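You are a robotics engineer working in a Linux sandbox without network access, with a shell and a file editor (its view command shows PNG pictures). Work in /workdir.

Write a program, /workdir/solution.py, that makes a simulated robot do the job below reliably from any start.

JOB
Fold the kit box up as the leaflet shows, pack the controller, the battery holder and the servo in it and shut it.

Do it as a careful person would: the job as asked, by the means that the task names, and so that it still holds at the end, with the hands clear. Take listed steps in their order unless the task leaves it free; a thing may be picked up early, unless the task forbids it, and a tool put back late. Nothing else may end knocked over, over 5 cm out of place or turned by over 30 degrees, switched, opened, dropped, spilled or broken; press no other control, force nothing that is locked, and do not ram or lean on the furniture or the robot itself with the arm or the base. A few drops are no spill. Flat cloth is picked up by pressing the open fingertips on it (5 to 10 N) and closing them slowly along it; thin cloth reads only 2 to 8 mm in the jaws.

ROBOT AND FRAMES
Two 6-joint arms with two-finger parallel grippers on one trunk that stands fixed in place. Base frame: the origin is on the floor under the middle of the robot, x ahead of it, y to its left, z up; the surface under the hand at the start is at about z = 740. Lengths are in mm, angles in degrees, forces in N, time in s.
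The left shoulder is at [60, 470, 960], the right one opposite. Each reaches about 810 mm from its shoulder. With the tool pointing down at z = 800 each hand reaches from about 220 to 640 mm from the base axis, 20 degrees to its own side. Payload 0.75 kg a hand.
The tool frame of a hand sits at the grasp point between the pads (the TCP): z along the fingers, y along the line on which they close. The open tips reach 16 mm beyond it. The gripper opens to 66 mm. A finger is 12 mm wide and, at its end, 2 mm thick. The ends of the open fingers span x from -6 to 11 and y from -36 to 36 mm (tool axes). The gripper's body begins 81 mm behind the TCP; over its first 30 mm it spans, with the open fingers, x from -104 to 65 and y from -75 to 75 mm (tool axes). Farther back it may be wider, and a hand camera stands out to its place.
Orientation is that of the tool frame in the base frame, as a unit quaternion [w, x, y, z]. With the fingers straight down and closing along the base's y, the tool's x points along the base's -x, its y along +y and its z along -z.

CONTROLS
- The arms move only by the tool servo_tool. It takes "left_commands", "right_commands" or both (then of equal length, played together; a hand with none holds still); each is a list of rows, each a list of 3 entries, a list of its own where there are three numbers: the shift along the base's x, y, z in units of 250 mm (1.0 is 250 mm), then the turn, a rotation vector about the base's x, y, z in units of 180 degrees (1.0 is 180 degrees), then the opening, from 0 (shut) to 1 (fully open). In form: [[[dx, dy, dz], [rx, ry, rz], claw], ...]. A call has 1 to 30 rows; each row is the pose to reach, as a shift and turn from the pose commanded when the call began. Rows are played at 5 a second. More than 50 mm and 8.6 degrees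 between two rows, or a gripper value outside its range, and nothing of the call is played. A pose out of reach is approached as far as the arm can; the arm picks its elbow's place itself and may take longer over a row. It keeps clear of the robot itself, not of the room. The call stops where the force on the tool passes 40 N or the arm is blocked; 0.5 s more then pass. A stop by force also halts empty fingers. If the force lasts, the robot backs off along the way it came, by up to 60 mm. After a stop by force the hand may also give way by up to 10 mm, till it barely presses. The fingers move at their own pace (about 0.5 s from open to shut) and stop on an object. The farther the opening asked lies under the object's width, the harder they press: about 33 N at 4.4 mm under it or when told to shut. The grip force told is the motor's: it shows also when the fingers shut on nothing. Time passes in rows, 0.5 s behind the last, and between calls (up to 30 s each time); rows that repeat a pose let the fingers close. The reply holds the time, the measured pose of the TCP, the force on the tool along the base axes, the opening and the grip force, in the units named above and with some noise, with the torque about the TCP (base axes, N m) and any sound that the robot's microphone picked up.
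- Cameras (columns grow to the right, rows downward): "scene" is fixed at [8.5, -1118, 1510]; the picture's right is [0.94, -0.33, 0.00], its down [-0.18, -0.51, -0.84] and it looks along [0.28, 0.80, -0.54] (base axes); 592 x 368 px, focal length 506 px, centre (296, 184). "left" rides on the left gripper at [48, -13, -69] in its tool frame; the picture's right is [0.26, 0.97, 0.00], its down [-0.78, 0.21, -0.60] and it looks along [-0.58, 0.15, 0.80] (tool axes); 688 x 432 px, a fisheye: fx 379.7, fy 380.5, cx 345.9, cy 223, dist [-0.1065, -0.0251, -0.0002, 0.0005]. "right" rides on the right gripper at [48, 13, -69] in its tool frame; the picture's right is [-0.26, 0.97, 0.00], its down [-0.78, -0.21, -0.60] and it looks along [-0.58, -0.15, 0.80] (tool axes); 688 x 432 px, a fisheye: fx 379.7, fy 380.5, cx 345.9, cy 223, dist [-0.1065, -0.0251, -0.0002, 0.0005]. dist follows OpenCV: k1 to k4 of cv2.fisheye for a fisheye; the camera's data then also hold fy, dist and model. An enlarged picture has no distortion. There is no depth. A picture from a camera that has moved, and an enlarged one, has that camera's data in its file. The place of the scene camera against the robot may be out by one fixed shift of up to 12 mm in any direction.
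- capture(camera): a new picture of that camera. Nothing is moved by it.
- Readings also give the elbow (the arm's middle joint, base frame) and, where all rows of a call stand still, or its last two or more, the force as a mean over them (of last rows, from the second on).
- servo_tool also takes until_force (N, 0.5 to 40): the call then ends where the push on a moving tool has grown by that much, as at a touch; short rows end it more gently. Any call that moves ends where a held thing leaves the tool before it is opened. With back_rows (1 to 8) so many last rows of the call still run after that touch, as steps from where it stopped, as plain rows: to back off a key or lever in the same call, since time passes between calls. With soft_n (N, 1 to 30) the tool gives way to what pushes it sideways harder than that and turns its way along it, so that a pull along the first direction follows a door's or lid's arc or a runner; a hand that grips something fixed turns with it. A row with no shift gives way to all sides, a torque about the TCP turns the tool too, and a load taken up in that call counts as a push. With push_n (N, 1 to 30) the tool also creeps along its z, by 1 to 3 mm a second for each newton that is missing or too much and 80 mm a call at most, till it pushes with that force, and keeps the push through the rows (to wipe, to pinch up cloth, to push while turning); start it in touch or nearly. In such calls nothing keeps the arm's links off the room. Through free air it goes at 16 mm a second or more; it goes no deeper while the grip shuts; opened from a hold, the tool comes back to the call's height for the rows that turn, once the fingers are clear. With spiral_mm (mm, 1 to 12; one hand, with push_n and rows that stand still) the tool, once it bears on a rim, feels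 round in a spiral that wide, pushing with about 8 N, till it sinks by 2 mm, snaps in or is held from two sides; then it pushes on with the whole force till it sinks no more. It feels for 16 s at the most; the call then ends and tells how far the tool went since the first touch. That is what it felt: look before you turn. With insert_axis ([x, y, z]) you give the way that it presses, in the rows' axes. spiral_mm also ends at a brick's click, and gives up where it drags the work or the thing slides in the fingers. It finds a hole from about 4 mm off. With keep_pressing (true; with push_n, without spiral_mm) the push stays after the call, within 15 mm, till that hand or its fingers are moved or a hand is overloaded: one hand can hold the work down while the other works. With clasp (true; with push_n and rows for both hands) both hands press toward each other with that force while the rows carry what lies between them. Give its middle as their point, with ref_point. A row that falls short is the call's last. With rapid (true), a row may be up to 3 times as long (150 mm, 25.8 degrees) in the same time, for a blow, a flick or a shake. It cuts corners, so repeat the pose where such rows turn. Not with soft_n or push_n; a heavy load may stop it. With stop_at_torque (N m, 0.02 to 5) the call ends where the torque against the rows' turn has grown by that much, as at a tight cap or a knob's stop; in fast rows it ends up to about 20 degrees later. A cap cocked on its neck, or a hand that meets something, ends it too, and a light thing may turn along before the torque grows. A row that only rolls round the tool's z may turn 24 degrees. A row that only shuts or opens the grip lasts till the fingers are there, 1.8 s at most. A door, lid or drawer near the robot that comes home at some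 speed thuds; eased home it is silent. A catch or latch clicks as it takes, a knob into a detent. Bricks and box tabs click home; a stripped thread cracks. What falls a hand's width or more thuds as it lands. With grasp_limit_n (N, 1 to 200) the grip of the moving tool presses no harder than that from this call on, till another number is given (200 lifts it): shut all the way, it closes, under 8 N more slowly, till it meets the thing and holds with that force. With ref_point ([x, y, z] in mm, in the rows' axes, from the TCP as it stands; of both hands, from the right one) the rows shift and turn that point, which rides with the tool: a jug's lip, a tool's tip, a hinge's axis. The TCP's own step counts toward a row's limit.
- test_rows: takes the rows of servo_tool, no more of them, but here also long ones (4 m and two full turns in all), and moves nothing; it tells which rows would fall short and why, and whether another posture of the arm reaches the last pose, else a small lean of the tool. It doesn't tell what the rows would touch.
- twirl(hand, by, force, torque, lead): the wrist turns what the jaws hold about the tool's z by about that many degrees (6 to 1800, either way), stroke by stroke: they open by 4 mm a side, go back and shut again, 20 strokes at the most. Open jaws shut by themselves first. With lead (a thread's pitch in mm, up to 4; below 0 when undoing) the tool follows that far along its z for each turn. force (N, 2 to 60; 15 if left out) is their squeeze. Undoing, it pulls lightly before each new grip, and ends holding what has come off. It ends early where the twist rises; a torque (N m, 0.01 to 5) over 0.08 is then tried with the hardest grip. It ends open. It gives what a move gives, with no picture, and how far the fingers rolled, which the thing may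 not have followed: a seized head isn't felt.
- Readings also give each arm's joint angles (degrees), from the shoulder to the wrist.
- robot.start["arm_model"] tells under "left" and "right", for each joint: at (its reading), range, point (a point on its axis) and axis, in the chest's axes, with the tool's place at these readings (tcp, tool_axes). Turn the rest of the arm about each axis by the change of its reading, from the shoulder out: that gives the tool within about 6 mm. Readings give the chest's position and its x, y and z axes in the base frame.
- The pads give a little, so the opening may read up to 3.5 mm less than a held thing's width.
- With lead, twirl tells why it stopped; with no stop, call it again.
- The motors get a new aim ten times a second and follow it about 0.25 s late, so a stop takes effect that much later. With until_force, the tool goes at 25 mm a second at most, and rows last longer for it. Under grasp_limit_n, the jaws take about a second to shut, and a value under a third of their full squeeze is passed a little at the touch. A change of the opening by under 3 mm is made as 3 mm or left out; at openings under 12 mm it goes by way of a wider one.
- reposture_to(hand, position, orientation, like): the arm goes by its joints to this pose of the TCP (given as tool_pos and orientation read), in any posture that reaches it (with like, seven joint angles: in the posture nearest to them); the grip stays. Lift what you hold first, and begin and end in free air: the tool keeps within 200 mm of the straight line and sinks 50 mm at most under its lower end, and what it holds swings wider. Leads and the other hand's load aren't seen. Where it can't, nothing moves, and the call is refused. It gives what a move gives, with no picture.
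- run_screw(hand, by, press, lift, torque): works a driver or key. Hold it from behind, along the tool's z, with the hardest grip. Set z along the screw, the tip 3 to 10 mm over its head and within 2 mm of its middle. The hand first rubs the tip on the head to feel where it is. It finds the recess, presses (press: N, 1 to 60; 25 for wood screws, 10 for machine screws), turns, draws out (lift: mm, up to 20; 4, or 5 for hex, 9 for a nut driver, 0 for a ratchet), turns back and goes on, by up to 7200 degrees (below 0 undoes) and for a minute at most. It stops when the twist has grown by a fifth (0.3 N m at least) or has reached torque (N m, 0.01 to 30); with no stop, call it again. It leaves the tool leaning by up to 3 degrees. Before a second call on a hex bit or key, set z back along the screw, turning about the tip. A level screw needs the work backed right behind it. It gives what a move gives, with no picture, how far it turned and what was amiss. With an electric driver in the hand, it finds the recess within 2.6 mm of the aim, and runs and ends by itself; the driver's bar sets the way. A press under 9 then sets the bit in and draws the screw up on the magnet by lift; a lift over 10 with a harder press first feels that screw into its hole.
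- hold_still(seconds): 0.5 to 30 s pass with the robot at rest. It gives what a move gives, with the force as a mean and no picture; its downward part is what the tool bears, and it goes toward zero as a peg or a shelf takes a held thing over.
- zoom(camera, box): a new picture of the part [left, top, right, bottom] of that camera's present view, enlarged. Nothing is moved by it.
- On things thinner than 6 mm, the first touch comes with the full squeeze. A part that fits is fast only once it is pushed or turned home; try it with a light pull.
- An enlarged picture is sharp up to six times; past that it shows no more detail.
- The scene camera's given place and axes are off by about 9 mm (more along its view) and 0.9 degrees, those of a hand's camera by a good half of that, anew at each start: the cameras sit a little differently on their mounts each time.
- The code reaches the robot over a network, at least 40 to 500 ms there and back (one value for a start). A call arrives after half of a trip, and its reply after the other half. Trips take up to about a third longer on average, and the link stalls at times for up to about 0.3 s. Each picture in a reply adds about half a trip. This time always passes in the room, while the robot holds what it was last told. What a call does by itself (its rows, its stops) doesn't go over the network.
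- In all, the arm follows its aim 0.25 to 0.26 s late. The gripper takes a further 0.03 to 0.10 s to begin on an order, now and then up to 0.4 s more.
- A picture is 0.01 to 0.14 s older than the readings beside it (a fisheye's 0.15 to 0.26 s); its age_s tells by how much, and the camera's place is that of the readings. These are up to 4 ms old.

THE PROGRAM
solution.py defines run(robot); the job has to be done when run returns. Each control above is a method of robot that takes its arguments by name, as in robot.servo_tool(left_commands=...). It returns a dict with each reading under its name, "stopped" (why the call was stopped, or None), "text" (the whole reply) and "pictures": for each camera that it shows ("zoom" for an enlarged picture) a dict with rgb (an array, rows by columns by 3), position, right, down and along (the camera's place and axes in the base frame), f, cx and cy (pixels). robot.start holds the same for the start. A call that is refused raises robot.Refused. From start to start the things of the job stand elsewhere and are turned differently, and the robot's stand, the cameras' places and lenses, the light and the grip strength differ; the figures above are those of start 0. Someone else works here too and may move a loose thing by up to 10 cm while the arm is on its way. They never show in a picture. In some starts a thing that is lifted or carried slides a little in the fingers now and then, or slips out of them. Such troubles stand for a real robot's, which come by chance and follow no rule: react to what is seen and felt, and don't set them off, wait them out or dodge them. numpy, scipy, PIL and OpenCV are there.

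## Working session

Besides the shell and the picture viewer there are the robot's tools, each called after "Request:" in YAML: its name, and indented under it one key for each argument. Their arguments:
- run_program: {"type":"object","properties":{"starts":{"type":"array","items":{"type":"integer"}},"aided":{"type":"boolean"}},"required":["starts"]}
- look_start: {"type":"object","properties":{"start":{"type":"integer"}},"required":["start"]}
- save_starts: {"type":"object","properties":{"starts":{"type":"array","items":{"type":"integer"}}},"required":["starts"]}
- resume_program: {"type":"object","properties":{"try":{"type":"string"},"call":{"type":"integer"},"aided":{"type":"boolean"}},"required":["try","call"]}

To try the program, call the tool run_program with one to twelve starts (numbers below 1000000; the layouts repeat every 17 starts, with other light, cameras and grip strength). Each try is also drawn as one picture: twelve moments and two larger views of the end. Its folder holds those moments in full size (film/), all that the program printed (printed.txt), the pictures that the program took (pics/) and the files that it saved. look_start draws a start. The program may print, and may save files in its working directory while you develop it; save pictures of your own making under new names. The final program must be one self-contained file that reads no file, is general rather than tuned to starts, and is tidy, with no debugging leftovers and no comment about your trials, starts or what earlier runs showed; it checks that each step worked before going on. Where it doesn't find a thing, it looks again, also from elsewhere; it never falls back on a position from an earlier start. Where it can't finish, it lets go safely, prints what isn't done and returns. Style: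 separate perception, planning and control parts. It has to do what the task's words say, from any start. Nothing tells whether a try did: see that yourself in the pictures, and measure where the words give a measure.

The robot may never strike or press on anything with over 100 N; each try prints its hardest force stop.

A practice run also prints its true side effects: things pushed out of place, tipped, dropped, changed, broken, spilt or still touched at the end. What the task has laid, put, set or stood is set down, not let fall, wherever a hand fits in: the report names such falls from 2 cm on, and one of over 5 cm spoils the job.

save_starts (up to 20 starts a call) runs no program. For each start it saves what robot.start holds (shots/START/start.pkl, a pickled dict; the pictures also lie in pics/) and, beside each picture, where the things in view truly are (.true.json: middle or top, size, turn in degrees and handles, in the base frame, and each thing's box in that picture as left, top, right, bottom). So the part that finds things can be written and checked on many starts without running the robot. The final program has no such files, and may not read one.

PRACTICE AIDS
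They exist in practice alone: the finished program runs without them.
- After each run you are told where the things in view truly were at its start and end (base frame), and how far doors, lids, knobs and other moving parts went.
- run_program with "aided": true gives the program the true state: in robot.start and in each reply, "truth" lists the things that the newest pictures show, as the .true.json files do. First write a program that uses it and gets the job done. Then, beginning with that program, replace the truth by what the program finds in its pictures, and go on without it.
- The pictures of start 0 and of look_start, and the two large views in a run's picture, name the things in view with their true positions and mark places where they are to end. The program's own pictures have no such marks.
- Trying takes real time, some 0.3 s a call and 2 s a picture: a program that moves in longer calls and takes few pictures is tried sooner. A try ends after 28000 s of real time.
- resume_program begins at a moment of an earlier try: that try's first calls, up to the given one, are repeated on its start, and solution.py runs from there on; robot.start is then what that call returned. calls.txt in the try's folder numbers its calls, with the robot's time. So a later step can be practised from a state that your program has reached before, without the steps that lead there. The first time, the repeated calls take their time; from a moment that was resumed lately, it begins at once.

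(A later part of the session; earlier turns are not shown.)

View /tmp/before_servo.png

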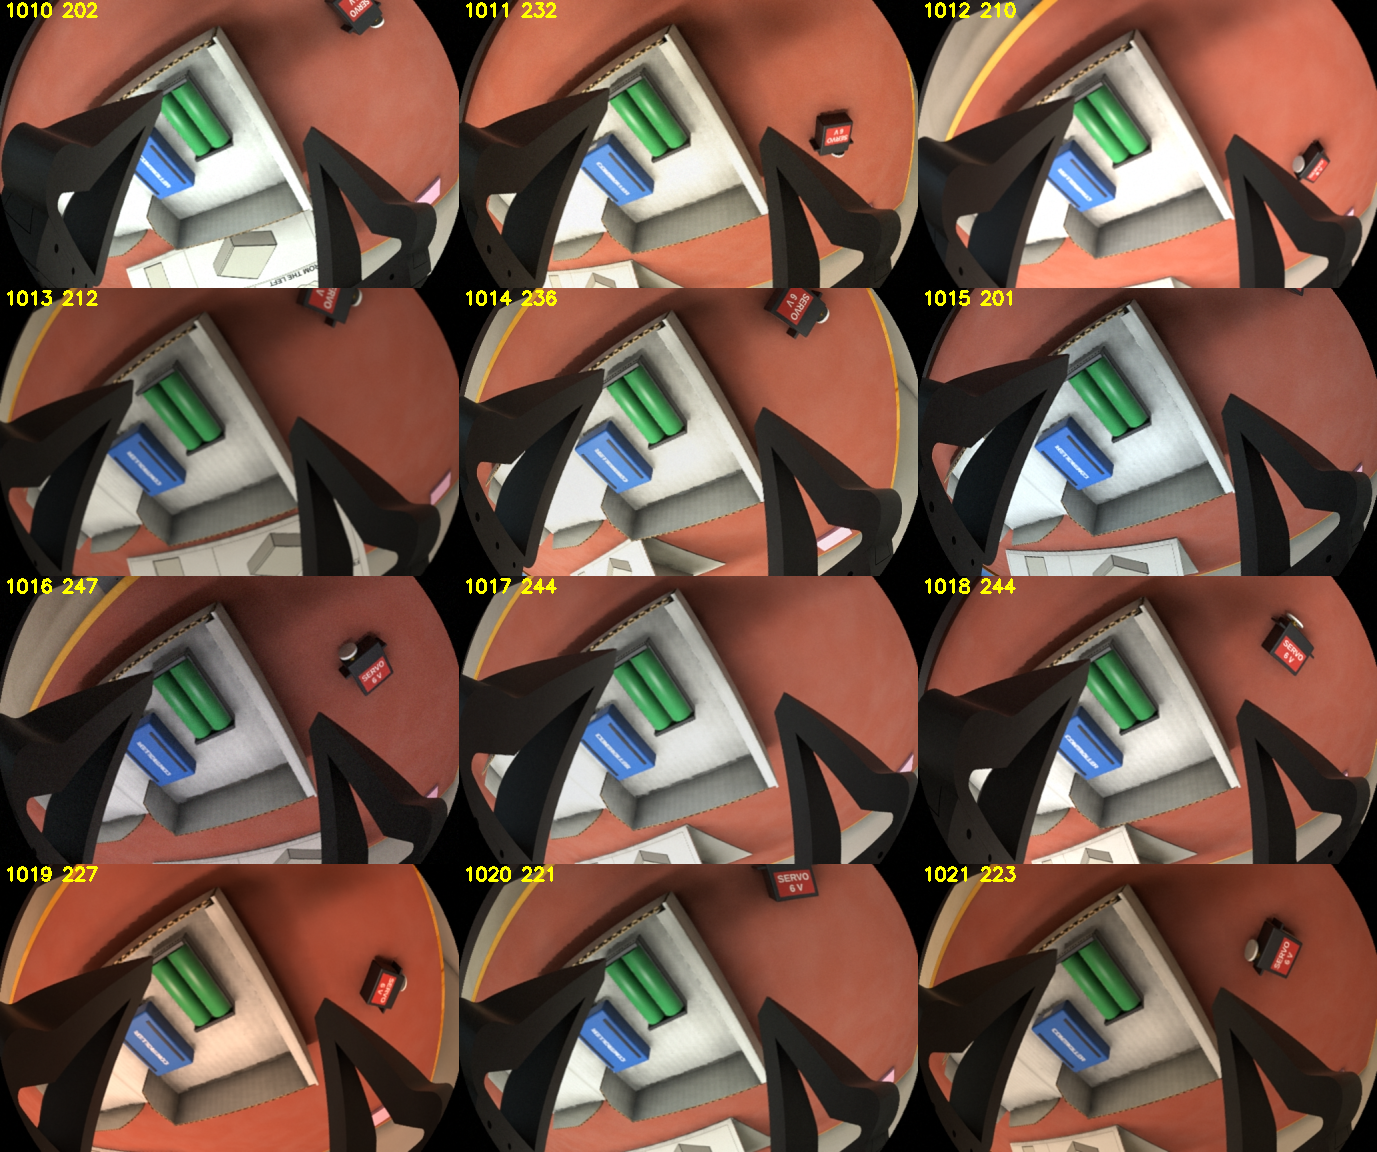

